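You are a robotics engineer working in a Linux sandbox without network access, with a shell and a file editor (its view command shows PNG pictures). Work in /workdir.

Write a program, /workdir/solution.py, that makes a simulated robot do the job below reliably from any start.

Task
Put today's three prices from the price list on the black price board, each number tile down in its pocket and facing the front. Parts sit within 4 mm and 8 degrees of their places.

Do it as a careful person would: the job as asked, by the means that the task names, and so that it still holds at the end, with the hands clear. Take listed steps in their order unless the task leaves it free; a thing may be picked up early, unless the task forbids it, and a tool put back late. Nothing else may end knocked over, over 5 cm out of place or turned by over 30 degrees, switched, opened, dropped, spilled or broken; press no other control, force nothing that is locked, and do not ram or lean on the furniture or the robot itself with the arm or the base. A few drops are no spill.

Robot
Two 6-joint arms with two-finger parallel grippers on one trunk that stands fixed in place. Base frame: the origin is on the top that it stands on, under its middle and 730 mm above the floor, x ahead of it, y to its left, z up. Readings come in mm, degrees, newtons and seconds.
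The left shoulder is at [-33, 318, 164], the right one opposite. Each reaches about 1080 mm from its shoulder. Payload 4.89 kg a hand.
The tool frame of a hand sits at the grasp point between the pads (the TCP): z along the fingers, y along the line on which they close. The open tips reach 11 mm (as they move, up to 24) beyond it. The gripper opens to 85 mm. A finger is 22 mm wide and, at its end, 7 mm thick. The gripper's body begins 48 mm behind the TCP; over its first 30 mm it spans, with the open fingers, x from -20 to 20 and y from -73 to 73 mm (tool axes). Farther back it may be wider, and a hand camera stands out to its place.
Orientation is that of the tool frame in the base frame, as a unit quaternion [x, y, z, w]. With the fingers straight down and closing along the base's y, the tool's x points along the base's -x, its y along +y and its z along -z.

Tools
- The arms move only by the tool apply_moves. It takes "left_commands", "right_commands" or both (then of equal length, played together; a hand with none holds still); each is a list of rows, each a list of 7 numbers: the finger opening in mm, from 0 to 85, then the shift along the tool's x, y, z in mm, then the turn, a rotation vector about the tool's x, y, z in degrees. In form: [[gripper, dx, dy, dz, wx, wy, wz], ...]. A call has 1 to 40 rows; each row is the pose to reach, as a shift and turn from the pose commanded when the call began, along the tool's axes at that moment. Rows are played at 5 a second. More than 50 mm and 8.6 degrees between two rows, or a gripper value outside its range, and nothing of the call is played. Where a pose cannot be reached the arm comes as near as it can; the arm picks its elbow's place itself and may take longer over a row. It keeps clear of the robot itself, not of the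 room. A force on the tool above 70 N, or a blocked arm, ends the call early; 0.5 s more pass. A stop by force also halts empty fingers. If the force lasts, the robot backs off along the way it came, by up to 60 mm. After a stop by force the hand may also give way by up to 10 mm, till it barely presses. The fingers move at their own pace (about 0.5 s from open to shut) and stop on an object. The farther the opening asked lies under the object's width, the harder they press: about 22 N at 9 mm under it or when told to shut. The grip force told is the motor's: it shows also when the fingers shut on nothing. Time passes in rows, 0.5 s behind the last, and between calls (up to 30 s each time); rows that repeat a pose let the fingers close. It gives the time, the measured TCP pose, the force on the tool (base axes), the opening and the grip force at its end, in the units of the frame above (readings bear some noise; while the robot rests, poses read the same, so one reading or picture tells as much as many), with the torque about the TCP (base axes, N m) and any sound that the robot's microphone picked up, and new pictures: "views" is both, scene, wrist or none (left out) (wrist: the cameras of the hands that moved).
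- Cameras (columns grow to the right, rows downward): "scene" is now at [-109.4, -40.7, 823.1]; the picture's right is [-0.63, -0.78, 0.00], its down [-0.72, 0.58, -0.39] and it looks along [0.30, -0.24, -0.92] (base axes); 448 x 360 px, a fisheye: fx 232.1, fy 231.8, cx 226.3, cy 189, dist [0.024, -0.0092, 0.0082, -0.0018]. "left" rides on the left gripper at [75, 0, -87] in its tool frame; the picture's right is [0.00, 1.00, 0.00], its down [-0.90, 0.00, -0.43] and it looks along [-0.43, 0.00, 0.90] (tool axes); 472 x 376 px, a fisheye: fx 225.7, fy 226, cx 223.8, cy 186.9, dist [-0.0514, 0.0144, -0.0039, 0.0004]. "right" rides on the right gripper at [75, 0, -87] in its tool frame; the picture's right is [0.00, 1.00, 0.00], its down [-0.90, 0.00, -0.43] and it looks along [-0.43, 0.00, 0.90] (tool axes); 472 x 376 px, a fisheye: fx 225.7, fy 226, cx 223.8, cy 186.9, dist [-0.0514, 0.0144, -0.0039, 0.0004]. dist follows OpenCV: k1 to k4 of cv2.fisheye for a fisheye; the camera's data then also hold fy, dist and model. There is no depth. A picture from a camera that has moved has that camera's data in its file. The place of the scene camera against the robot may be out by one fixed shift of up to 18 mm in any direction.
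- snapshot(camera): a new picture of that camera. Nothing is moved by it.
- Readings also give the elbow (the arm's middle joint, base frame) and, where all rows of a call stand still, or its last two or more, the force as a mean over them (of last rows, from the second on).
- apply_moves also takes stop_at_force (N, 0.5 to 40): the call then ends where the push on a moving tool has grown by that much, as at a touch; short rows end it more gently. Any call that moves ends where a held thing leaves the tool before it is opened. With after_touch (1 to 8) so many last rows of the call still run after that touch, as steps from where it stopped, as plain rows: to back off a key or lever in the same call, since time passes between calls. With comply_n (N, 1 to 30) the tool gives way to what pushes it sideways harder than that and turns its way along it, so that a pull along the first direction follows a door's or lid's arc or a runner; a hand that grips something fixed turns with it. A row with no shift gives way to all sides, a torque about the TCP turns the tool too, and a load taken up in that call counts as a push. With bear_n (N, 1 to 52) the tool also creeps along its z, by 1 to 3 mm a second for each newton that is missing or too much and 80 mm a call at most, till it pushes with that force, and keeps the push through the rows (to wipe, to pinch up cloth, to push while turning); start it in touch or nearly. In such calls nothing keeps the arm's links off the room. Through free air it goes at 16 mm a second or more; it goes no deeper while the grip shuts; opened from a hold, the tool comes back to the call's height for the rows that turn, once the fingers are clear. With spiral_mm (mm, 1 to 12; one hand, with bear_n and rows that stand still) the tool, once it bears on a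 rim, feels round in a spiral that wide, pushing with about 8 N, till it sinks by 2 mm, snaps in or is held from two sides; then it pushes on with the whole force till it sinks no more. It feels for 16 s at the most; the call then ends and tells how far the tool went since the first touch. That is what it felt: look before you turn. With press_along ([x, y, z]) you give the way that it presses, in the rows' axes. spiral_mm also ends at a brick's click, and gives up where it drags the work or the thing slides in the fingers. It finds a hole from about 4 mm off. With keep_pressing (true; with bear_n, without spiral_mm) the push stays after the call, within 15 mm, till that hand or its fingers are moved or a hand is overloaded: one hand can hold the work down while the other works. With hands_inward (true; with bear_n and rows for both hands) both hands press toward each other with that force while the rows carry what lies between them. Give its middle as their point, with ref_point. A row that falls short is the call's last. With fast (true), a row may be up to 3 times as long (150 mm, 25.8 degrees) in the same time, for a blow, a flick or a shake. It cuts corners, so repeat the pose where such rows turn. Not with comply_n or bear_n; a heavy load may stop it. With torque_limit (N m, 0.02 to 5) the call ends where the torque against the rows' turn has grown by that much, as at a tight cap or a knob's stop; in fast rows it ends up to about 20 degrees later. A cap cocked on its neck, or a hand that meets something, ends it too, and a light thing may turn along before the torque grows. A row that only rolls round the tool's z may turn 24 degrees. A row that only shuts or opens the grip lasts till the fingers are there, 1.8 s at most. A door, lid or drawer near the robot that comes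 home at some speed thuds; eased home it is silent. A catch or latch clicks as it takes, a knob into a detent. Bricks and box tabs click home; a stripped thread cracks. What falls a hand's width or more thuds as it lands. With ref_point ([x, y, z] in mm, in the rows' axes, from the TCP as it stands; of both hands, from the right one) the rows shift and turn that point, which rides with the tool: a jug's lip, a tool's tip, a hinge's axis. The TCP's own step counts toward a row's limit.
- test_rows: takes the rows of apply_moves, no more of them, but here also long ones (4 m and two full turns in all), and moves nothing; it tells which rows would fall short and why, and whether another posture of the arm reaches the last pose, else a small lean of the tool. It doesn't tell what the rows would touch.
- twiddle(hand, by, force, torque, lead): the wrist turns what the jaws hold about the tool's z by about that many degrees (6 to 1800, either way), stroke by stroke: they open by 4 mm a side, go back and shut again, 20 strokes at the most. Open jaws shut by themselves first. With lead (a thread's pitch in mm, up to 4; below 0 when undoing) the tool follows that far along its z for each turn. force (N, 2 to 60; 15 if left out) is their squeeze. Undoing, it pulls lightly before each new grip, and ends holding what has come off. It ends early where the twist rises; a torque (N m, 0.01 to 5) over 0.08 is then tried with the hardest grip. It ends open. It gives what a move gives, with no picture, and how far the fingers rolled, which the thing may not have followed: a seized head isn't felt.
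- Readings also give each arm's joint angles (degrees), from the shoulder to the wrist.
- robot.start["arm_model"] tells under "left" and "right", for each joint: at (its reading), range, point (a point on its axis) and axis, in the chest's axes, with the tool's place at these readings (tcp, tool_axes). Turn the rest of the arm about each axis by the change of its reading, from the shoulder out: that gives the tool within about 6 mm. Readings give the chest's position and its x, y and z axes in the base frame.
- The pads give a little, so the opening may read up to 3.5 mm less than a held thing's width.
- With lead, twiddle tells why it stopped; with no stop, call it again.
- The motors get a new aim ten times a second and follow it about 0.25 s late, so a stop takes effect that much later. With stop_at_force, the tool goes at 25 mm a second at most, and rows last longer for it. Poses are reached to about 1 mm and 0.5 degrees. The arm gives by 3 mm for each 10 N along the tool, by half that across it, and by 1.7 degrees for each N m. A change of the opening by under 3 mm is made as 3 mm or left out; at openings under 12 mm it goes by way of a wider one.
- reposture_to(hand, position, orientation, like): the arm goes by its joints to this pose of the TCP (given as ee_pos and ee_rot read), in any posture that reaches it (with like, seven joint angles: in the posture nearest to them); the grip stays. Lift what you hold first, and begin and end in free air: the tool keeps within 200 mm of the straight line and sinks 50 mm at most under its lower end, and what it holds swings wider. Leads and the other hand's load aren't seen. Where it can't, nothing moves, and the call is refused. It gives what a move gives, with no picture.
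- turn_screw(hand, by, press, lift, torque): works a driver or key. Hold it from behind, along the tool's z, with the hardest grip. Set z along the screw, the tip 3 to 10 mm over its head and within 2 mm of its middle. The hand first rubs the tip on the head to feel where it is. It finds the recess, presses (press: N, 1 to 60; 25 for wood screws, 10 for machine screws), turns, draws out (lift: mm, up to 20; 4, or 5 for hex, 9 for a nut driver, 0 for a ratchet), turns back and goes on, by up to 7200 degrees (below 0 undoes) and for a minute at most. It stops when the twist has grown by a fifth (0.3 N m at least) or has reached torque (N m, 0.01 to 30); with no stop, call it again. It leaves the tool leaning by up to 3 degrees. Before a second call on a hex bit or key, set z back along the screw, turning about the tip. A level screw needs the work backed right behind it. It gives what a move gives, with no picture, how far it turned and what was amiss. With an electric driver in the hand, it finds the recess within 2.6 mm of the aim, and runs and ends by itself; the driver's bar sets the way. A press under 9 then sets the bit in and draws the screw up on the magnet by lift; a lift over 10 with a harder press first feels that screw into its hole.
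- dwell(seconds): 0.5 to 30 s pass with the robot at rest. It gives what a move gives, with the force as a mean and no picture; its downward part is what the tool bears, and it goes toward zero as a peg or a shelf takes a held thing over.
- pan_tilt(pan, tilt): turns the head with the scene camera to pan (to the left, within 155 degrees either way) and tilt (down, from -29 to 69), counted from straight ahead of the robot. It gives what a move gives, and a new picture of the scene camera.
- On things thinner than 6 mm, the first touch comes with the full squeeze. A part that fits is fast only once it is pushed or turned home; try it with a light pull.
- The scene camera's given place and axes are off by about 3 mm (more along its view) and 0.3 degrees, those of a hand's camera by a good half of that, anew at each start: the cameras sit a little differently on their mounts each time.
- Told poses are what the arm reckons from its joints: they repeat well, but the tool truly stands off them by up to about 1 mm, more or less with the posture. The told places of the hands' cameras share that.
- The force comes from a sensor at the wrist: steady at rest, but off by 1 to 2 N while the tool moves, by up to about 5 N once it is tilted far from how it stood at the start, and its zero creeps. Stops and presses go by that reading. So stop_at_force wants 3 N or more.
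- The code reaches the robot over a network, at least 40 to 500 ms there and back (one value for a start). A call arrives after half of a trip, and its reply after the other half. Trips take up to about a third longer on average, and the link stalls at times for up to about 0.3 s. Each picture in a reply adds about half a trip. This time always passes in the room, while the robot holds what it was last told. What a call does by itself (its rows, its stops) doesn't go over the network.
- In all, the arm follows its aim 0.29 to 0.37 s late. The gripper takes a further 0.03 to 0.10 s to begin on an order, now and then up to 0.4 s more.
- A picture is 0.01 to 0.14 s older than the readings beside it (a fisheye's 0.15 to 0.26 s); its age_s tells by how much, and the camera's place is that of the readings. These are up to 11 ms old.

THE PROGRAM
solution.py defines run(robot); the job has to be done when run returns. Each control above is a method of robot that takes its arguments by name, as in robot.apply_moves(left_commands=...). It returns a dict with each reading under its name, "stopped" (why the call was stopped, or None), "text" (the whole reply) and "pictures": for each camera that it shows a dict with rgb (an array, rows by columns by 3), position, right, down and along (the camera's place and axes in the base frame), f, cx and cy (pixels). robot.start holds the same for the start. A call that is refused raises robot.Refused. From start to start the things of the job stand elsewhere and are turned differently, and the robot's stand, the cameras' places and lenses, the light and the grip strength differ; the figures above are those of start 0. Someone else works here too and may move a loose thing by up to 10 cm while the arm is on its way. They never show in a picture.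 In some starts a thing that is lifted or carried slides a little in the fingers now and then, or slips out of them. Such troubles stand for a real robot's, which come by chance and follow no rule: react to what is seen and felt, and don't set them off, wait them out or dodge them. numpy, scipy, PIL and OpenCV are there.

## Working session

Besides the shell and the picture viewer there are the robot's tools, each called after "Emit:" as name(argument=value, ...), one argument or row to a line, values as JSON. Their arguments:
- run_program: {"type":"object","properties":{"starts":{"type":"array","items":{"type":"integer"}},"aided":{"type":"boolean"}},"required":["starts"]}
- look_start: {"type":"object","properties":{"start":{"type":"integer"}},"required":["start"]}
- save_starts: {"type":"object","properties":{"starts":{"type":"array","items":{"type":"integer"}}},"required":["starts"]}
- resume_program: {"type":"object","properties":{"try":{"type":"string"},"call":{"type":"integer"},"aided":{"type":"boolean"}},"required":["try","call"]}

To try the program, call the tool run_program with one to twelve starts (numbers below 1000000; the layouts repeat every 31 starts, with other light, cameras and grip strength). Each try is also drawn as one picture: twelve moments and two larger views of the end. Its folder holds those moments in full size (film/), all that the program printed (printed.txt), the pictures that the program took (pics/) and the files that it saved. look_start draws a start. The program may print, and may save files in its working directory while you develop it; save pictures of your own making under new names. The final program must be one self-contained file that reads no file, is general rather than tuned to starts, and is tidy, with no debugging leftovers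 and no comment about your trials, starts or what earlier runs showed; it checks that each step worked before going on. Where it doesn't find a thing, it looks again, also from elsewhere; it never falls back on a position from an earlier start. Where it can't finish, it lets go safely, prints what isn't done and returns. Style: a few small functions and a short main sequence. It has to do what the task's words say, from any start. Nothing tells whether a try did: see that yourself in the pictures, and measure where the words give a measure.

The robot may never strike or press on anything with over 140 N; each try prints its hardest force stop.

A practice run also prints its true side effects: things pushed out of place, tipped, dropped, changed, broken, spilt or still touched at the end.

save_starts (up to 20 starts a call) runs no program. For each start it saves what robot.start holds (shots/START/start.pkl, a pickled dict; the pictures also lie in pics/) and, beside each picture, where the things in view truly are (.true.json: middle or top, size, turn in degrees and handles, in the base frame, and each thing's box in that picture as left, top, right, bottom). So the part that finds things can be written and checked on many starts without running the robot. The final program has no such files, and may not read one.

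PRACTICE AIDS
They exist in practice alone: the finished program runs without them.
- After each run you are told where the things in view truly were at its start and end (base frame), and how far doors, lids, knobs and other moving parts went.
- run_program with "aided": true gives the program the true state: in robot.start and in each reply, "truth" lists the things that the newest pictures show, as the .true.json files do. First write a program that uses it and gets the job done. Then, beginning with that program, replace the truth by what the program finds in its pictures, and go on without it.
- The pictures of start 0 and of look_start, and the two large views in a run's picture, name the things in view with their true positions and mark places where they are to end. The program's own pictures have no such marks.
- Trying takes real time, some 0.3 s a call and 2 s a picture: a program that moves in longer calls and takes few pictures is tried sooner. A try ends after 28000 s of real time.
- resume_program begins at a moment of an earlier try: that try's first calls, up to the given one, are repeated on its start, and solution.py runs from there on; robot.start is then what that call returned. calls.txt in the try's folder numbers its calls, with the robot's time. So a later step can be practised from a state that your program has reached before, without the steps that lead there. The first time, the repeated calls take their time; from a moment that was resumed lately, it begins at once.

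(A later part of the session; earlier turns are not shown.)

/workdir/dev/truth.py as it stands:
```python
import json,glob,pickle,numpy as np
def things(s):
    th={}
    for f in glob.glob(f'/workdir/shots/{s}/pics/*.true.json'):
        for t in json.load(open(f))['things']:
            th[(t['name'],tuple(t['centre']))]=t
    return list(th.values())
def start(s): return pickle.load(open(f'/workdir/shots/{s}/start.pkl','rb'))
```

```bash
cd /workdir; cat runs/010_start0/out.txt | cut -c1-420
```

```text
peck 0 0 [ 0.1 -0.4 -7. ] [-0.8, 0.7, -0.8] [-0.1, -0.1, -0.01] None 20.9
  spiral [  0.9  -0.9 -11.6] [-0.6, 1.8, 0.9] [-0.06, 0.0, 0.0] stopped in row 5 (left hand): it sank and bears again, or is held from two sides; the commanded pose is now the measured one 27.8 t: 27.8
peck 0 1.5 [-0.1  0.8  1. ] [0.4, -1.0, -0.7] [-0.01, 0.01, 0.0] stopped in row 7 (le 33.0
  spiral [  0.4   0.3 -11.6] [-0.5, -0.1, 1.2] [-0.02, -0.03, 0.01] stopped in row 5 (left hand): it sank and bears again, or is held from two sides; the commanded pose is now the measured one 36.0 t: 36.0
peck 1.5 0 [1.1 0.1 1.4] [-0.4, 0.0, 0.1] [-0.04, 0.03, 0.0] stopped in row 7 (le 41.1
  spiral [  0.9  -0.7 -11.9] [-0.2, -0.1, 0.9] [-0.01, 0.06, 0.0] stopped in row 5 (left hand): it sank and bears again, or is held from two sides; the commanded pose is now the measured one 44.6 t: 44.6
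peck -1.5 -1.5 [-1.4 -1.7  1.3] [0.3, 0.3, 0.1] [-0.08, -0.03, 0.02] stopped in row 7 (le 49.8
  spiral [  0.1  -1.2 -11.6] [0.2, 0.2, 0.5] [-0.03, 0.04, 0.01] stopped in row 5 (left hand): it sank and bears again, or is held from two sides; the commanded pose is now the measured one 55.2 t: 55.2
peck 2 2 [1.6 1.4 1.6] [0.7, -0.6, -0.1] [-0.01, 0.1, 0.0] stopped in row 7 (le 60.3
  spiral [  0.4   0.4 -11.9] [-0.6, -0.3, 0.7] [0.02, -0.02, 0.01] stopped in row 5 (left hand): it sank and bears again, or is held from two sides; the commanded pose is now the measured one 66.4 t: 66.4
peck -2 1 [-1.4  0.6  1.1] [0.9, -0.1, 0.6] [-0.08, 0.0, 0.01] stopped in row 7 (le 71.7
  spiral [ -1.1   0.2 -12. ] [0.4, 0.9, 1.0] [-0.1, 0.05, 0.01] stopped in row 5 (left hand): it sank and bears again, or is held from two sides; the commanded pose is now the measured one 77.9 t: 77.9
peck 0 -2.5 [-0.1 -3.2  2.4] [-0.1, 0.3, 0.8] [-0.03, -0.02, 0.0] stopped in row 6 (le 82.8
  spiral [  0.1  -0.8 -11.6] [-0.8, 0.5, 0.5] [-0.07, -0.1, 0.01] stopped in row 5 (left hand): it sank and bears again, or is held from two sides; the commanded pose is now the measured one 88.6 t: 88.6
peck -3 0 [-1.9 -0.6  1.5] [1.0, 0.3, 0.5] [-0.07, -0.05, 0.0] stopped in row 7 (le 93.8
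  spiral [ -1.1  -0.1 -11.9] [-0.6, 0.3, 0.8] [-0.03, -0.03, -0.01] stopped in row 5 (left hand): it sank and bears again, or is held from two sides; the commanded pose is now the measured one 98.7 t: 98.7
peck 1 -1 [ 0.9 -1.3  0.7] [0.2, 0.8, 0.0] [-0.02, 0.01, 0.01] stopped in row 7 (le 103.8
  spiral [  0.1  -0.8 -12.1] [-0.6, 0.1, 1.0] [0.02, -0.08, 0.0] stopped in row 5 (left hand): it sank and bears again, or is held from two sides; the commanded pose is now the measured one 108.2 t: 108.2
peck 0.7 0 [ 0.9 -0.5  0.7] [-0.7, 0.1, 0.4] [-0.01, -0.01, 0.0] stopped in row 7 (le 113.3
  spiral [ -1.2   1.1 -12. ] [0.5, -1.1, 0.5] [-0.06, 0.07, 0.01] stopped in row 5 (left hand): it sank and bears again, or is held from two sides; the commanded pose is now the measured one 119.6 t: 119.6
peck -0.7 0 [-0.6 -1.  -6.8] [1.5, 1.3, 0.2] [-0.14, -0.09, -0.04] None 125.3
  spiral [  0.1  -0.5 -12.4] [1.2, -1.2, 3.7] [-0.15, -0.07, 0.01] None 142.9 t: 142.9
peck 1.1 0 [ 0.6  0.2 -0.4] [-0.3, 0.5, -0.7] [-0.07, 0.09, -0.01] stopped in row 8 (le 148.3
  spiral [ -0.8  -1.1 -12.4] [0.6, 1.7, 1.0] [-0.07, 0.08, -0.03] stopped in row 5 (left hand): it sank and bears again, or is held from two sides; the commanded pose is now the measured one 155.9 t: 155.9
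peck -1.1 0 [-0.6 -0.2 -0.4] [1.7, 0.2, -1.2] [-0.04, -0.02, -0.03] stopped in row 8 (le 161.3
  spiral [  0.4  -1.2 -12.6] [0.4, 1.8, 2.4] [-0.04, -0.04, 0.01] stopped in row 5 (left hand): it sank and bears again, or is held from two sides; the commanded pose is now the measured one 168.4 t: 168.4
peck 3 -2 [ 3.1 -1.9  1.6] [-0.2, -0.5, 0.0] [0.05, -0.03, 0.0] stopped in row 7 (le 173.6
  spiral [ -0.2  -0.7 -12.4] [-0.3, 0.5, 0.5] [-0.09, -0.04, 0.01] stopped in row 5 (left hand): it sank and bears again, or is held from two sides; the commanded pose is now the measured one 180.5 t: 180.5
t: 180.5
left_ee_pos: [337.5, -208.2, 131.6]
left_ee_rot: [0.702, 0.712, 0.002, -0.002]
left_wrist_force: [-0.3, 0.5, 0.5]
left_mean force: [0.16, 1.72, 6.27]
left_moment: [-0.09, -0.04, 0.01]
left_opening: 4.7
left_grasp_force: 19.5
left_joint angles: [55.0, 30.5, 0.0, 83.1, 113.3, 90.2, -34.2]
left_elbow: [178.0, 239.9, 530.0]
right_ee_pos: [175.6, -797.0, 400.1]
right_ee_rot: [0.0, 1.0, -0.001, 0.0]
right_wrist_force: [-0.1, -0.1, -0.1]
right_mean force: [-0.29, -0.13, 0.1]
right_moment: [0.02, -0.01, -0.01]
right_opening: 85.3
right_grasp_force: 0.1
right_joint angles: [-92.8, -15.8, 0.0, 95.6, 80.0, 90.0, -92.8]
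right_elbow: [72.9, -305.0, 572.9]
left joints allow a turn about the tool's z of: [140.0, -210.0]
the left tool went since the first touch: [-3.3, 1.1, -13.9]
chest position: [0.0, 0.1, 164.0]
chest axes: [[1.0, 0.0, 0.0], [0.0, 1.0, 0.0], [0.0, 0.0, 1.0]]
head pan, tilt: [-38.9, 67.2]
stopped in row 5 (left hand): it sank and bears again, or is held from two sides; the commanded pose is now the measured one
```

```bash
cd /workdir; ls runs/005_start0 runs/006_start0; cat dev/showreach.py; head -c 2500 runs/006_start0/printed.txt; echo; head -c 1500 runs/005_start0/printed.txt
```

```text
runs/005_start0:
calls.txt
film
film.png
log.pkl
out.pkl
pics
printed.txt
solution.py

runs/006_start0:
calls.txt
film
film.png
log.pkl
pics
printed.txt
solution.py
import sys,pickle,collections,re; sys.path.insert(0,'dev')
from H import H
out=pickle.load(open(sys.argv[1],'rb'))
D=collections.defaultdict(dict); why=collections.Counter()
for h,w,s,i,j,side,lean,t in out:
    ok='short' not in t
    if not ok: why[(h,re.sub(r'[-\d.]+','#',t)[:200])]+=1
    D[(w,s,i,j)][(h[0],side)]=lean if ok else 'X'
for w in (1,0):
  for s in range(31):
    ks=[k for k in D if k[:2]==(w,s)]
    if ks: print(w,s,H[s][w],' | '.join('%s,%s/%s,%s'%tuple(D[k].get(q,'?') for q in [('l',1),('l',-1),('r',1),('r',-1)]) for k in ks))
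for k,v in why.most_common(8): print(v,k)
go left [420 150 400] err [ 0.   0.2 -0.2] [0.11 0.11 0.  ] stop None F [0.0, -0.2, -0.7] open 15.1 0.1 j [19.6, -7.8, 0.0, 89.4, 81.5, 90.1, 19.5] t 2.3
None [138.7, -678.1, 599.3] [-102.8, -19.7, 0.0, 64.7, 45.1, 90.0, -102.8]
None [300.9, -297.8, 599.3] [-2.8, -19.6, 0.0, 64.6, 44.9, 90.0, -102.7]
None [-121.0, -219.1, 598.5] [102.5, -19.5, 0.0, 64.7, 45.0, 90.2, -102.4]
go left [ 300 -100  300] err [ 0.2 -0.1  0.3] [-0.11 -0.11  0.  ] stop None F [0.2, 0.5, -0.3] open 15.1 0.1 j [51.7, 9.0, 0.0, 87.1, 96.3, 90.0, 51.7] t 17.8
0 -1 1 [ 170. -389.    0.] 20.0
  face tilt 0 ['A_', 'A_', 'A_', 'A_', 'A_']
  face tilt 8 ['A_', 'A_', 'A_', 'A_', 'A_']
  edge ['A_', 'A_', 'ok', 'ok', 'A_', 'ok', 'ok', 'ok']
0 0 0 [ 237. -412.    0.] 20.0
  face tilt 0 ['ok', 'ok', 'ok', 'ok', 'ok']
  face tilt 8 ['ok', 'ok', 'ok', 'ok', 'ok']
  edge ['ok', 'ok', 'ok', 'ok', 'ok', 'ok', 'ok', 'ok']
0 0 -1 [ 252. -454.    0.] 20.0
  face tilt 0 ['J_', 'ok', 'ok', 'ok', 'ok']
  face tilt 8 ['Jp', 'ok', 'ok', 'ok', 'ok']
  edge ['Jp', 'Jp', 'ok', 'ok', 'Jp', 'Jp', 'ok', 'ok']
11 -1 1 [ 167. -348.    0.] 26.0
  face tilt 0 ['A_', 'A_', 'A_', 'A_', 'B_']
  face tilt 8 ['ok', 'ok', 'ok', 'ok', 'ok']
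  edge ['A_', 'A_', 'ok', 'ok', 'A_', 'ok', 'ok', 'ok']
10 -1 1 [ 190. -486.    0.] 11.0
  face tilt 0 ['B_', 'B_', 'A_', 'A_', 'A_']
  face tilt 8 ['?_', 'B_', 'ok', 'Ap', 'Ap']
  edge ['B_', 'J_', 'Jp', 'Jp', 'B_', 'J_', 'Jp', 'Jp']
10 0 0 [ 253. -520.    0.] 11.0
  face tilt 0 ['J_', 'B_', 'B_', 'ok', 'ok']
  face tilt 8 ['J_', 'J_', 'ok', 'ok', 'ok']
  edge ['J_', 'J_', 'J_', 'J_', 'J_', 'J_', 'J_', 'J_']
20 -1 1 [ 196. -474.    0.] -11.0
  face tilt 0 ['B_', 'B_', 'ok', 'ok', 'B_']
  face tilt 8 ['B_', 'ok', 'ok', 'ok', 'ok']
  edge ['B_', 'J_', 'J_', 'J_', 'J_', 'J_', 'J_', 'J_']
20 0 0 [ 241. -529.    0.] -11.0
  face tilt 0 ['J_', '?_', 'ok', 'ok', 'ok']
  face tilt 8 ['J_', 'J_', 'Jp', 'ok', 'ok']
  edge ['J_', 'J_', 'J_', 'J_', 'J_', 'J_', 'J_', 'J_']
29 -1 1 [ 170. -465.    0.] 3.0
  face tilt 0 ['B_', 'A_', 'A_', 'A_', 'A_']
  face tilt 8 ['B_', 'A_', 'A_', 'A_', 'A_']
  edge ['B_', 'B_', 'J_', 'J_', 'B_', 'B_', 'J_', 'J_']
29 0 0 [ 227. -507.    0.] 3.0
  face tilt 0 ['?_', 'B_', 'ok', 'ok', 'ok']
  face tilt 8 ['J_', 'J_', 'ok', 'ok', 'ok']
  edge ['B_', 'J_', 'J_', 'J_', 'B_', 'J_', 'J_', 'J_']
30 -1 1 [ 201. -468.    0.] 29.0
  face tilt 0 ['B_', 'B_', 'B_', 'A_', 'A_']
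  face tilt 8 ['B_', 'ok', 'ok', 'Ap', 'A_']
  edge ['B_', 'ok', 'ok', 'ok', 'B_', 'ok', 'ok', 'ok']
22
t: 3.8
left_ee_pos: [384.2, -59.7, 324.5]
left_ee_rot: [0.0, 1.0, 0.001, 0.0]
left_wrist_force: [0.0, 0.2, 0.2]
left_mean force: [0.2, 0.11, -0.02]
left_moment: [-0.03, 0.0, 0.0]
left_opening: 85.3
left_grasp_force: 0.0
left_joint angles: [42.6, 9.7, 0.0, 82.6, 92.3, 90.1, 42.6]
left_elbow: [108.0, 365.9, 582.7]
right_ee_pos: [-222.4, -702.9, 450.2]
right_ee_rot: [0.0, 1.0, -0.002, 0.0]
right_wrist_force: [0.1, -0.4, -0.2]
right_mean force: [-0.22, 0.31, 0.09]
right_moment: [0.07, 0.02, 0.0]
right_opening: 15.1
right_grasp_force: 0.1
right_joint angles: [-154.6, -13.4, 0.0, 86.4, 73.1, 89.8, -154.7]
right_elbow: [151.9, -383.9, 576.9]
right joints allow a turn about the tool's z of: [330.0, -20.0]
chest position: [0.0, 0.1, 164.0]
chest axes: [[1.0, -0.0001, 0.0], [0.0001, 1.0, 0.0], [0.0, 0.0, 1.0]]
head pan, tilt: [-38.9, 67.2]
go left [ 300 -100  300] err [0. 0. 0.] [0.11 0.   0.  ] stop None F [-0.4, 0.0, -1.0] open 14.8 0.1 j [51.7, 9.1, 0.0, 87.0, 96.0, 90.1, 51.7] t 5.6
go left [420 250 400] err [ 0.3  0.8 -0.5] [-0.11  0.11  0.  ] stop None F [-0.7, -0.5, -0.4] open 14.8 0.0 j [5.4, -15.2, 0.0, 95.3, 80.0, 89.9, 5.4] t 185.3
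t: 191.7
left_ee_pos: [420.1, 250.8, 399.4]
left_ee_rot: [0.0, 1.0, -0.001, -0.001]
left_wrist_force: [-0.7, -0.3, -0.4]
left_mean force: [-0.69, -0.48, -0.51]
left_moment: [0.03, -0.09, 0.0]
left_opening: 14.8
left_grasp_force: 0.0
left_joint angles: [5.4, -15.2, 0.0, 95.3, 80.0, 89.9, 5.4]
left_elbow: [-52.1, 424.0, 574.1]
right_ee_pos: [458.2, 
```

```bash
cd /workdir; python3 - <<'E'
import sys; sys.path.insert(0,'dev')
from truth import *
s=start(0)
print(s.keys())
import pprint
pprint.pprint(s['arm_model'],width=200)
E
```

```text
dict_keys(['stopped', 'text', 't', 'left_ee_pos', 'left_ee_rot', 'left_wrist_force', 'left_moment', 'left_opening', 'left_grasp_force', 'left_joint angles', 'left_elbow', 'right_ee_pos', 'right_ee_rot', 'right_wrist_force', 'right_moment', 'right_opening', 'right_grasp_force', 'right_joint angles', 'right_elbow', 'chest position', 'chest axes', 'head pan, tilt', 'pictures', 'arm_model'])
{'left': {'at': [42.57, 9.73, 0.0, 82.64, 92.33, 90.06, 42.57],
          'axis': [[0.0, 0.0, -1.0], [0.6765, 0.7364, 0.0], [0.0, 0.0, 0.0], [0.6765, 0.7364, 0.0], [-0.6765, -0.7364, 0.0], [0.7364, -0.6765, -0.0008], [-0.0002, -0.0014, 1.0]],
          'point': [[60.0, 420.0, 0.0], [-33.4, 318.4, 0.0], [-33.4, 318.4, 0.0], [108.2, 366.3, 418.9], [396.6, 101.3, 402.7], [310.7, 7.8, 402.7], [384.3, -59.7, 302.6]],
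          'range': [[-170.0, 170.0], [-95.0, 112.0], [0.0, 0.0], [2.0, 164.0], [-66.0, 273.0], [-170.0, 170.0], [-175.0, 175.0]],
          'slides': [False, False, False, False, False, False, False],
          'tcp': [384.4, -59.5, 160.6],
          'tool_axes': [[-1.0, -0.0001, -0.0002], [-0.0001, 1.0, 0.0014], [0.0002, 0.0014, -1.0]]},
 'right': {'at': [-92.8, -15.8, 0.0, 95.66, 79.99, 90.0, -92.83],
           'axis': [[0.0, 0.0, 1.0], [0.9988, -0.0489, 0.0], [0.0, 0.0, 0.0], [0.9988, -0.0489, 0.0], [-0.9988, 0.0489, 0.0], [0.0489, 0.9988, -0.0025], [-0.0001, -0.0025, -1.0]],
           'point': [[60.0, -420.0, 0.0], [197.8, -426.7, 0.0], [197.8, -426.7, 0.0], [72.6, -304.7, 409.0], [53.8, -690.1, 478.0], [180.6, -696.3, 478.0], [175.7, -796.5, 378.3]],
           'range': [[-170.0, 170.0], [-95.0, 112.0], [0.0, 0.0], [2.0, 164.0], [-66.0, 273.0], [-170.0, 170.0], [-175.0, 175.0]],
           'slides': [False, False, False, False, False, False, False],
           'tcp': [175.7, -796.8, 236.2],
           'tool_axes': [[-1.0, -0.0005, 0.0001], [-0.0005, 1.0, -0.0025], [-0.0001, -0.0025, -1.0]]}}
```

```bash
cd /workdir; sed -n '/^def run/,$p' runs/006_start0/solution.py; python3 - <<'E'
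import pickle,re,collections
out=pickle.load(open('runs/005_start0/out.pkl','rb'))
c=collections.Counter()
ex={}
for o in out:
    k=re.sub(r'[-\d.]+','#',o[-1])[:330]
    c[k]+=1; ex[k]=o
for k,v in c.most_common(12): print(v,ex[k])
E
```

```text
def run(robot):
    b=B(robot); out=[]
    b.go('left',(420,150,400),DOWN,g=15)
    swing(b,'right',0,rad=270,z=600)
    swing(b,'right',100); swing(b,'right',105)
    b.go('left',(300,-100,300),DOWN,g=15)
    b.snap('scene')
    for s,i,j in [(0,-1,1),(0,0,0),(0,0,-1),(11,-1,1),(10,-1,1),(10,0,0),(20,-1,1),(20,0,0),(29,-1,1),(29,0,0),(30,-1,1),(22,-1,1),(17,-1,1)]:
        x,y,yaw=H[s][1]; c=np.array([x,y,0])+Rz(yaw)@[55*i,45*j,0]
        print(s,i,j,c.round(),yaw)
        for tilt in (0,8):
            print('  face tilt',tilt,[code(test(b,'left',[(p+[0,0,130],R),(p,R)])) for p,R in [face(c,yaw,1,l,tilt) for l in (0,10,20,30,40)]])
        print('  edge',[code(test(b,'left',[(p+[0,0,130],R),(p,R)],40)) for p,R in [edge(c,yaw,sd,t) for sd in (1,-1) for t in (0,15,30,45)]])
    b.go('left',(420,250,400),DOWN,g=15)
    swing(b,'right',-130)
    b.go('right',(350,-350,300),DOWN,g=15)
    for s,i,j in [(0,-1,1),(0,0,0),(0,0,-1),(11,-1,1),(10,-1,1),(10,0,0),(20,-1,1),(20,0,0),(29,-1,1),(29,0,0),(30,-1,1),(22,-1,1),(17,-1,1)]:
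        x,y,yaw=H[s][1]; c=np.array([x,y,0])+Rz(yaw)@[55*i,45*j,0]
        print(s,i,j,c.round(),yaw)
        print('  face tilt 8',[code(test(b,'right',[(p+[0,0,130],R),(p,R)])) for p,R in [face(c,yaw,sd,l,8) for sd in (1,-1) for l in (-40,-20,0,20,40)]])
        print('  edge',[code(test(b,'right',[(p+[0,0,130],R),(p,R)],40)) for p,R in [edge(c,yaw,sd,t) for sd in (1,-1) for t in (0,15,30,45)]])
    b.save()
890 ('right', 0, 30, -1, 0, -1, 0, 'every row is in reach')
119 ('left', 1, 30, -1, 1, -1, 30, 'left hand would fall short: row 1, 2 (row 1: joint 6 at its end (1 is at the shoulder); short by 44.0 mm and 14.0 degrees; no clear posture reaches the last pose from here; it does with the tool turned by [-13.0, 23.0, -15.0] degrees about the base axes)')
111 ('left', 1, 30, 0, -1, -1, 40, 'left hand would fall short: row 1, 2 (row 1: joint 6 at its end (1 is at the shoulder); short by 35.0 mm and 10.0 degrees; another posture of the arm reaches the last pose)')
109 ('right', 1, 30, -1, 1, -1, -15, "right hand would fall short: row 1, 2 (row 1: the arm would meet the robot's body; short by 57.0 mm and 30.0 degrees; no clear posture reaches the last pose from here; it does with the tool turned by [-7.0, 13.0, 4.0] degrees about the base axes)")
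99 ('left', 1, 30, -1, 1, -1, 10, 'left hand would fall short: row 1, 2 (row 1: the arm would meet the other arm; short by 105.0 mm and 32.0 degrees; no clear posture reaches the last pose from here; it does with the tool turned by [-29.0, 8.0, -4.0] degrees about the base axes)')
96 ('right', 1, 30, 0, 0, 1, 0, "right hand would fall short: row 2 (row 2: the arm would meet the robot's body; short by 40.0 mm and 0.0 degrees; no clear posture reaches the last pose from here; it does with the tool turned by [-7.0, 13.0, 0.0] degrees about the base axes)")
67 ('left', 1, 30, -1, 1, -1, 40, 'left hand would fall short: row 1, 2 (row 1: joint 6 at its end (1 is at the shoulder); short by 43.0 mm and 14.0 degrees; no clear posture reaches the last pose from here)')
43 ('left', 1, 30, 0, 0, -1, 10, 'left hand would fall short: row 1, 2 (row 1: the arm would meet the other arm; short by 42.0 mm and 13.0 degrees; another posture of the arm reaches the last pose)')
39 ('left', 1, 26, 1, 0, -1, 10, 'left hand would fall short: row 1 (row 1: joint 3 at its end (1 is at the shoulder); short by 18.0 mm and 4.0 degrees; another posture of the arm reaches the last pose)')
30 ('left', 1, 29, -1, 1, -1, 40, 'left hand would fall short: row 1, 2 (row 1: the arm would meet the other arm; short by 20.0 mm and 5.0 degrees; no clear posture reaches the last pose from here)')
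29 ('right', 0, 29, -1, 0, 1, -30, 'right hand would fall short: row 1, 2 (row 1: joint 6 at its end (1 is at the shoulder); short by 16.0 mm and 5.0 degrees; another posture of the arm reaches the last pose)')
26 ('right', 1, 30, -1, 1, -1, 30, "right hand would fall short: row 1, 2 (row 1: the arm would meet the robot's body; short by 26.0 mm and 14.0 degrees; no clear posture reaches the last pose from here)")
```

```bash
cd /workdir; tail -n +34 runs/006_start0/printed.txt | cut -c1-150; sed -n '/^def face/,/^def run/p' runs/006_start0/solution.py
```

```text
20 0 0 [ 241. -529.    0.] -11.0
  face tilt 0 ['J_', '?_', 'ok', 'ok', 'ok']
  face tilt 8 ['J_', 'J_', 'Jp', 'ok', 'ok']
  edge ['J_', 'J_', 'J_', 'J_', 'J_', 'J_', 'J_', 'J_']
29 -1 1 [ 170. -465.    0.] 3.0
  face tilt 0 ['B_', 'A_', 'A_', 'A_', 'A_']
  face tilt 8 ['B_', 'A_', 'A_', 'A_', 'A_']
  edge ['B_', 'B_', 'J_', 'J_', 'B_', 'B_', 'J_', 'J_']
29 0 0 [ 227. -507.    0.] 3.0
  face tilt 0 ['?_', 'B_', 'ok', 'ok', 'ok']
  face tilt 8 ['J_', 'J_', 'ok', 'ok', 'ok']
  edge ['B_', 'J_', 'J_', 'J_', 'B_', 'J_', 'J_', 'J_']
30 -1 1 [ 201. -468.    0.] 29.0
  face tilt 0 ['B_', 'B_', 'B_', 'A_', 'A_']
  face tilt 8 ['B_', 'ok', 'ok', 'Ap', 'A_']
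  edge ['B_', 'ok', 'ok', 'ok', 'B_', 'ok', 'ok', 'ok']
22 -1 1 [ 222. -481.    0.] 30.0
  face tilt 0 ['B_', 'B_', 'B_', 'B_', 'B_']
  face tilt 8 ['J_', 'ok', 'ok', 'ok', 'ok']
  edge ['B_', 'Jp', 'ok', 'ok', 'B_', 'Jp', 'ok', 'ok']
17 -1 1 [ 232. -453.    0.] -9.0
  face tilt 0 ['B_', 'ok', 'ok', 'ok', 'ok']
  face tilt 8 ['Jp', 'ok', 'ok', 'ok', 'ok']
  edge ['B_', 'Jp', 'J_', 'J_', 'J_', 'Jp', 'J_', 'J_']
go left [420 250 400] err [0.2 0.1 0.3] [-0.23  0.    0.  ] stop None F [0.0, -0.2, -1.0] open 15.1 0.0 j [5.5, -15.2, 0.0, 95.2, 80.0, 89.8, 5.5] t 6
None [330.9, -409.7, 596.4] [-27.4, -19.9, 0.0, 65.5, 45.7, 90.1, -102.3]
go right [ 350 -350  300] err [-1.   0.  -0.1] [-0.11  0.11 -0.11] stop None F [0.4, -0.2, 0.2] open 14.8 0.1 j [-13.1, -32.1, 0.0, 119.4, 87.3, 90.1,
0 -1 1 [ 170. -389.    0.] 20.0
  face tilt 8 ['B_', 'B_', 'B_', 'B_', 'B_', 'B_', 'B_', 'B_', 'B_', 'B_']
  edge ['B_', 'B_', 'B_', 'ok', 'B_', 'B_', 'Bp', 'ok']
0 0 0 [ 237. -412.    0.] 20.0
  face tilt 8 ['Bp', 'B_', 'B_', 'B_', 'B_', 'Bp', 'ok', 'ok', 'B_', 'B_']
  edge ['B_', 'ok', 'ok', 'ok', 'B_', 'ok', 'ok', 'ok']
0 0 -1 [ 252. -454.    0.] 20.0
  face tilt 8 ['ok', 'ok', 'ok', 'B_', 'Bp', 'ok', 'ok', 'ok', 'B_', 'Bp']
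  edge ['B_', 'ok', 'ok', 'ok', 'B_', 'ok', 'ok', 'ok']
11 -1 1 [ 167. -348.    0.] 26.0
  face tilt 8 ['B_', 'B_', 'B_', 'B_', 'ok', 'B_', 'B_', 'B_', 'B_', 'ok']
  edge ['B_', 'B_', 'ok', 'ok', 'B_', 'B_', 'ok', 'ok']
10 -1 1 [ 190. -486.    0.] 11.0
  face tilt 8 ['Bp', 'B_', 'B_', 'B_', 'B_', 'Bp', 'B_', 'B_', 'B_', 'B_']
  edge ['B_', 'B_', 'ok', 'ok', 'B_', 'B_', 'ok', 'ok']
10 0 0 [ 253. -520.    0.] 11.0
  face tilt 8 ['ok', 'ok', 'ok', 'B_', 'Bp', 'ok', 'ok', 'ok', 'B_', 'Bp']
  edge ['ok', 'ok', 'ok', 'ok', 'ok', 'ok', 'ok', 'ok']
20 -1 1 [ 196. -474.    0.] -11.0
  face tilt 8 ['B_', 'B_', 'B_', 'B_', 'B_', 'B_', 'B_', 'B_', 'B_', 'B_']
  edge ['B_', 'B_', 'ok', 'ok', 'B_', 'J_', 'Jp', 'Jp']
20 0 0 [ 241. -529.    0.] -11.0
  face tilt 8 ['ok', 'ok', 'ok', 'B_', 'B_', 'ok', 'ok', 'ok', 'B_', 'B_']
  edge ['B_', 'ok', 'ok', 'ok', 'J_', 'Jp', 'Jp', 'Jp']
29 -1 1 [ 170. -465.    0.] 3.0
  face tilt 8 ['B_', 'B_', 'B_', 'B_', 'B_', 'B_', 'B_', 'B_', 'B_', 'B_']
  edge ['B_', 'B_', 'B_', 'B_', 'B_', 'B_', 'B_', 'B_']
29 0 0 [ 227. -507.    0.] 3.0
  face tilt 8 ['ok', 'ok', 'B_', 'Bp', 'Bp', 'ok', 'ok', 'ok', 'Bp', 'Bp']
  edge ['B_', 'ok', 'ok', 'ok', 'B_', 'ok', 'ok', 'ok']
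30 -1 1 [ 201. -468.    0.] 29.0
  face tilt 8 ['ok', 'B_', 'B_', 'B_', 'B_', 'ok', 'ok', 'B_', 'B_', 'B_']
  edge ['B_', 'B_', 'ok', 'ok', 'B_', 'B_', 'ok', 'ok']
22 -1 1 [ 222. -481.    0.] 30.0
  face tilt 8 ['ok', 'ok', 'B_', 'B_', 'B_', 'ok', 'ok', 'B_', 'B_', 'B_']
  edge ['B_', 'ok', 'ok', 'ok', 'B_', 'ok', 'ok', 'ok']
17 -1 1 [ 232. -453.    0.] -9.0
  face tilt 8 ['B_', 'B_', 'ok', 'B_', 'ok', 'Bp', 'B_', 'ok', 'B_', 'ok']
  edge ['B_', 'ok', 'ok', 'ok', 'B_', 'Jp', 'Jp', 'Jp']
def face(c,yaw,side,lean,tilt):
    R=Rz(yaw)@Ry(tilt)@Rx(-lean)@Rz(-90*side)@DOWN
    return np.array([c[0],c[1],12])+Rz(yaw)@Ry(tilt)@[0,0,34]-13*R[:,2],R
def edge(c,yaw,side,tilt):
    R=Rz(yaw)@Ry(tilt)@Rz(90-90*side)@DOWN
    return np.array([c[0],c[1],46])-13*R[:,2],R
def test(b,h,poses,g=15):
    rows=[[g]+b.rows(h,p,R,n=1)[0][1:] for p,R in poses]
    r=b.r.test_rows(**{h+'_commands':rows})
    return r['text']
def code(t):
    if 'short' not in t: return 'ok'
    return ('A' if 'other arm' in t else 'B' if "body" in t else 'J' if 'joint' in t else '?')+('p' if 'another posture' in t else '_')
def run(robot):
```

```bash
mkdir -p /workdir/src; cd /workdir; cat > src/a_motion.py <<'E'
import numpy as np, cv2, pickle
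from scipy.spatial.transform import Rotation

def pose(at=(0, 0, 0), **turns):
    T = np.eye(4)
    T[:3, 3] = at
    for axis, degrees in turns.items():
        T[:3, :3] = T[:3, :3] @ Rotation.from_euler(axis, degrees, degrees=True).as_matrix()
    return T
inv = np.linalg.inv
def turn_of(T): return Rotation.from_matrix(T[:3, :3]).as_rotvec(degrees=True)
DOWN = pose(y=180)

class Arm:
    def __init__(self, cell, name):
        self.cell, self.name, self.grip = cell, name, 18
        start = cell.robot.start
        self.base = np.array(start['arm_model'][name]['point'][0]) * [1, 1, 0]
        self.side = np.sign(self.base[1])
    def read(self, key): return self.cell.reply[f'{self.name}_{key}']
    def tool(self):
        T = pose(self.read('ee_pos'))
        T[:3, :3] = Rotation.from_quat(self.read('ee_rot')).as_matrix()
        return T
    def polar(self, T):
        x, y, z = T[:3, 3] - self.base
        bearing = np.degrees(np.arctan2(y, x))
        return np.r_[np.hypot(x, y), bearing, z, turn_of(pose(z=-bearing - 20 * self.side) @ T @ DOWN)]
    def cartesian(self, q):
        turn = pose((0,0,0))
        turn[:3, :3] = Rotation.from_rotvec(q[3:], degrees=True).as_matrix()
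        return pose(self.base, z=q[1]) @ pose((q[0], 0, q[2]), z=20 * self.side) @ turn @ DOWN
    def path(self, stops, step=40):
        out, a = [], self.polar(self.tool())
        for T in stops:
            b = self.polar(T); d = b - a
            length = np.linalg.norm([d[0], np.radians(d[1]) * max(a[0], b[0]), d[2]])
            n = int(max(length / step, (abs(d[1]) + np.linalg.norm(d[3:])) / 8)) + 1
            out += [self.cartesian(a + d * k / n) for k in range(1, n + 1)]
            a = b
        return out
    def rows(self, path):
        back = inv(self.tool())
        return {f'{self.name}_commands': [[self.grip, *(back @ T)[:3, 3].tolist(), *turn_of(back @ T).tolist()] for T in path]}
    def move(self, *stops, step=40, **options):
        path = self.path(stops, step)
        while path:
            part, path = path[:16], path[16:]
            self.cell.reply = self.cell.robot.apply_moves(**self.rows(part + part[-1:] * 2), **options)
            if self.cell.reply['stopped']: return False
        return True
    def test(self,*stops):
        path=self.path(stops); path=path[::-1][::len(path)//40+1][::-1]
        return self.cell.robot.test_rows(**self.rows(path))['text']
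    def park(self):
        q = self.polar(self.tool())
        goal = (380, -10, 450) if self.side > 0 else (270, 157, 600)
        return self.move(self.cartesian(np.r_[goal[0], q[1], goal[2], 0, 0, 0]), self.cartesian(np.r_[goal, 0, 0, 0]))
class Cell:
    def __init__(self, robot):
        self.robot, self.reply = robot, robot.start
        self.left, self.right = Arm(self, 'left'), Arm(self, 'right')
E
cat src/a_motion.py > solution.py; cat >> solution.py <<'E'
def run(robot):
    c=Cell(robot); log=[]
    for a in (c.left,c.right):
        ok=a.park(); print(a.name,ok,a.read('ee_pos'),a.read('joint angles'),c.reply['t'])
    r=robot.pan_tilt(pan=0,tilt=66); c.reply=r; log.append(('scene','scene',r))
    a=c.left
    for y in (100,-150):
        a.move(pose((330,y,380),z=-20)@DOWN); log.append(('over','left',robot.snapshot(camera='left')))
    pickle.dump(log,open('log.pkl','wb'))
E
```

```text
(no output)
```

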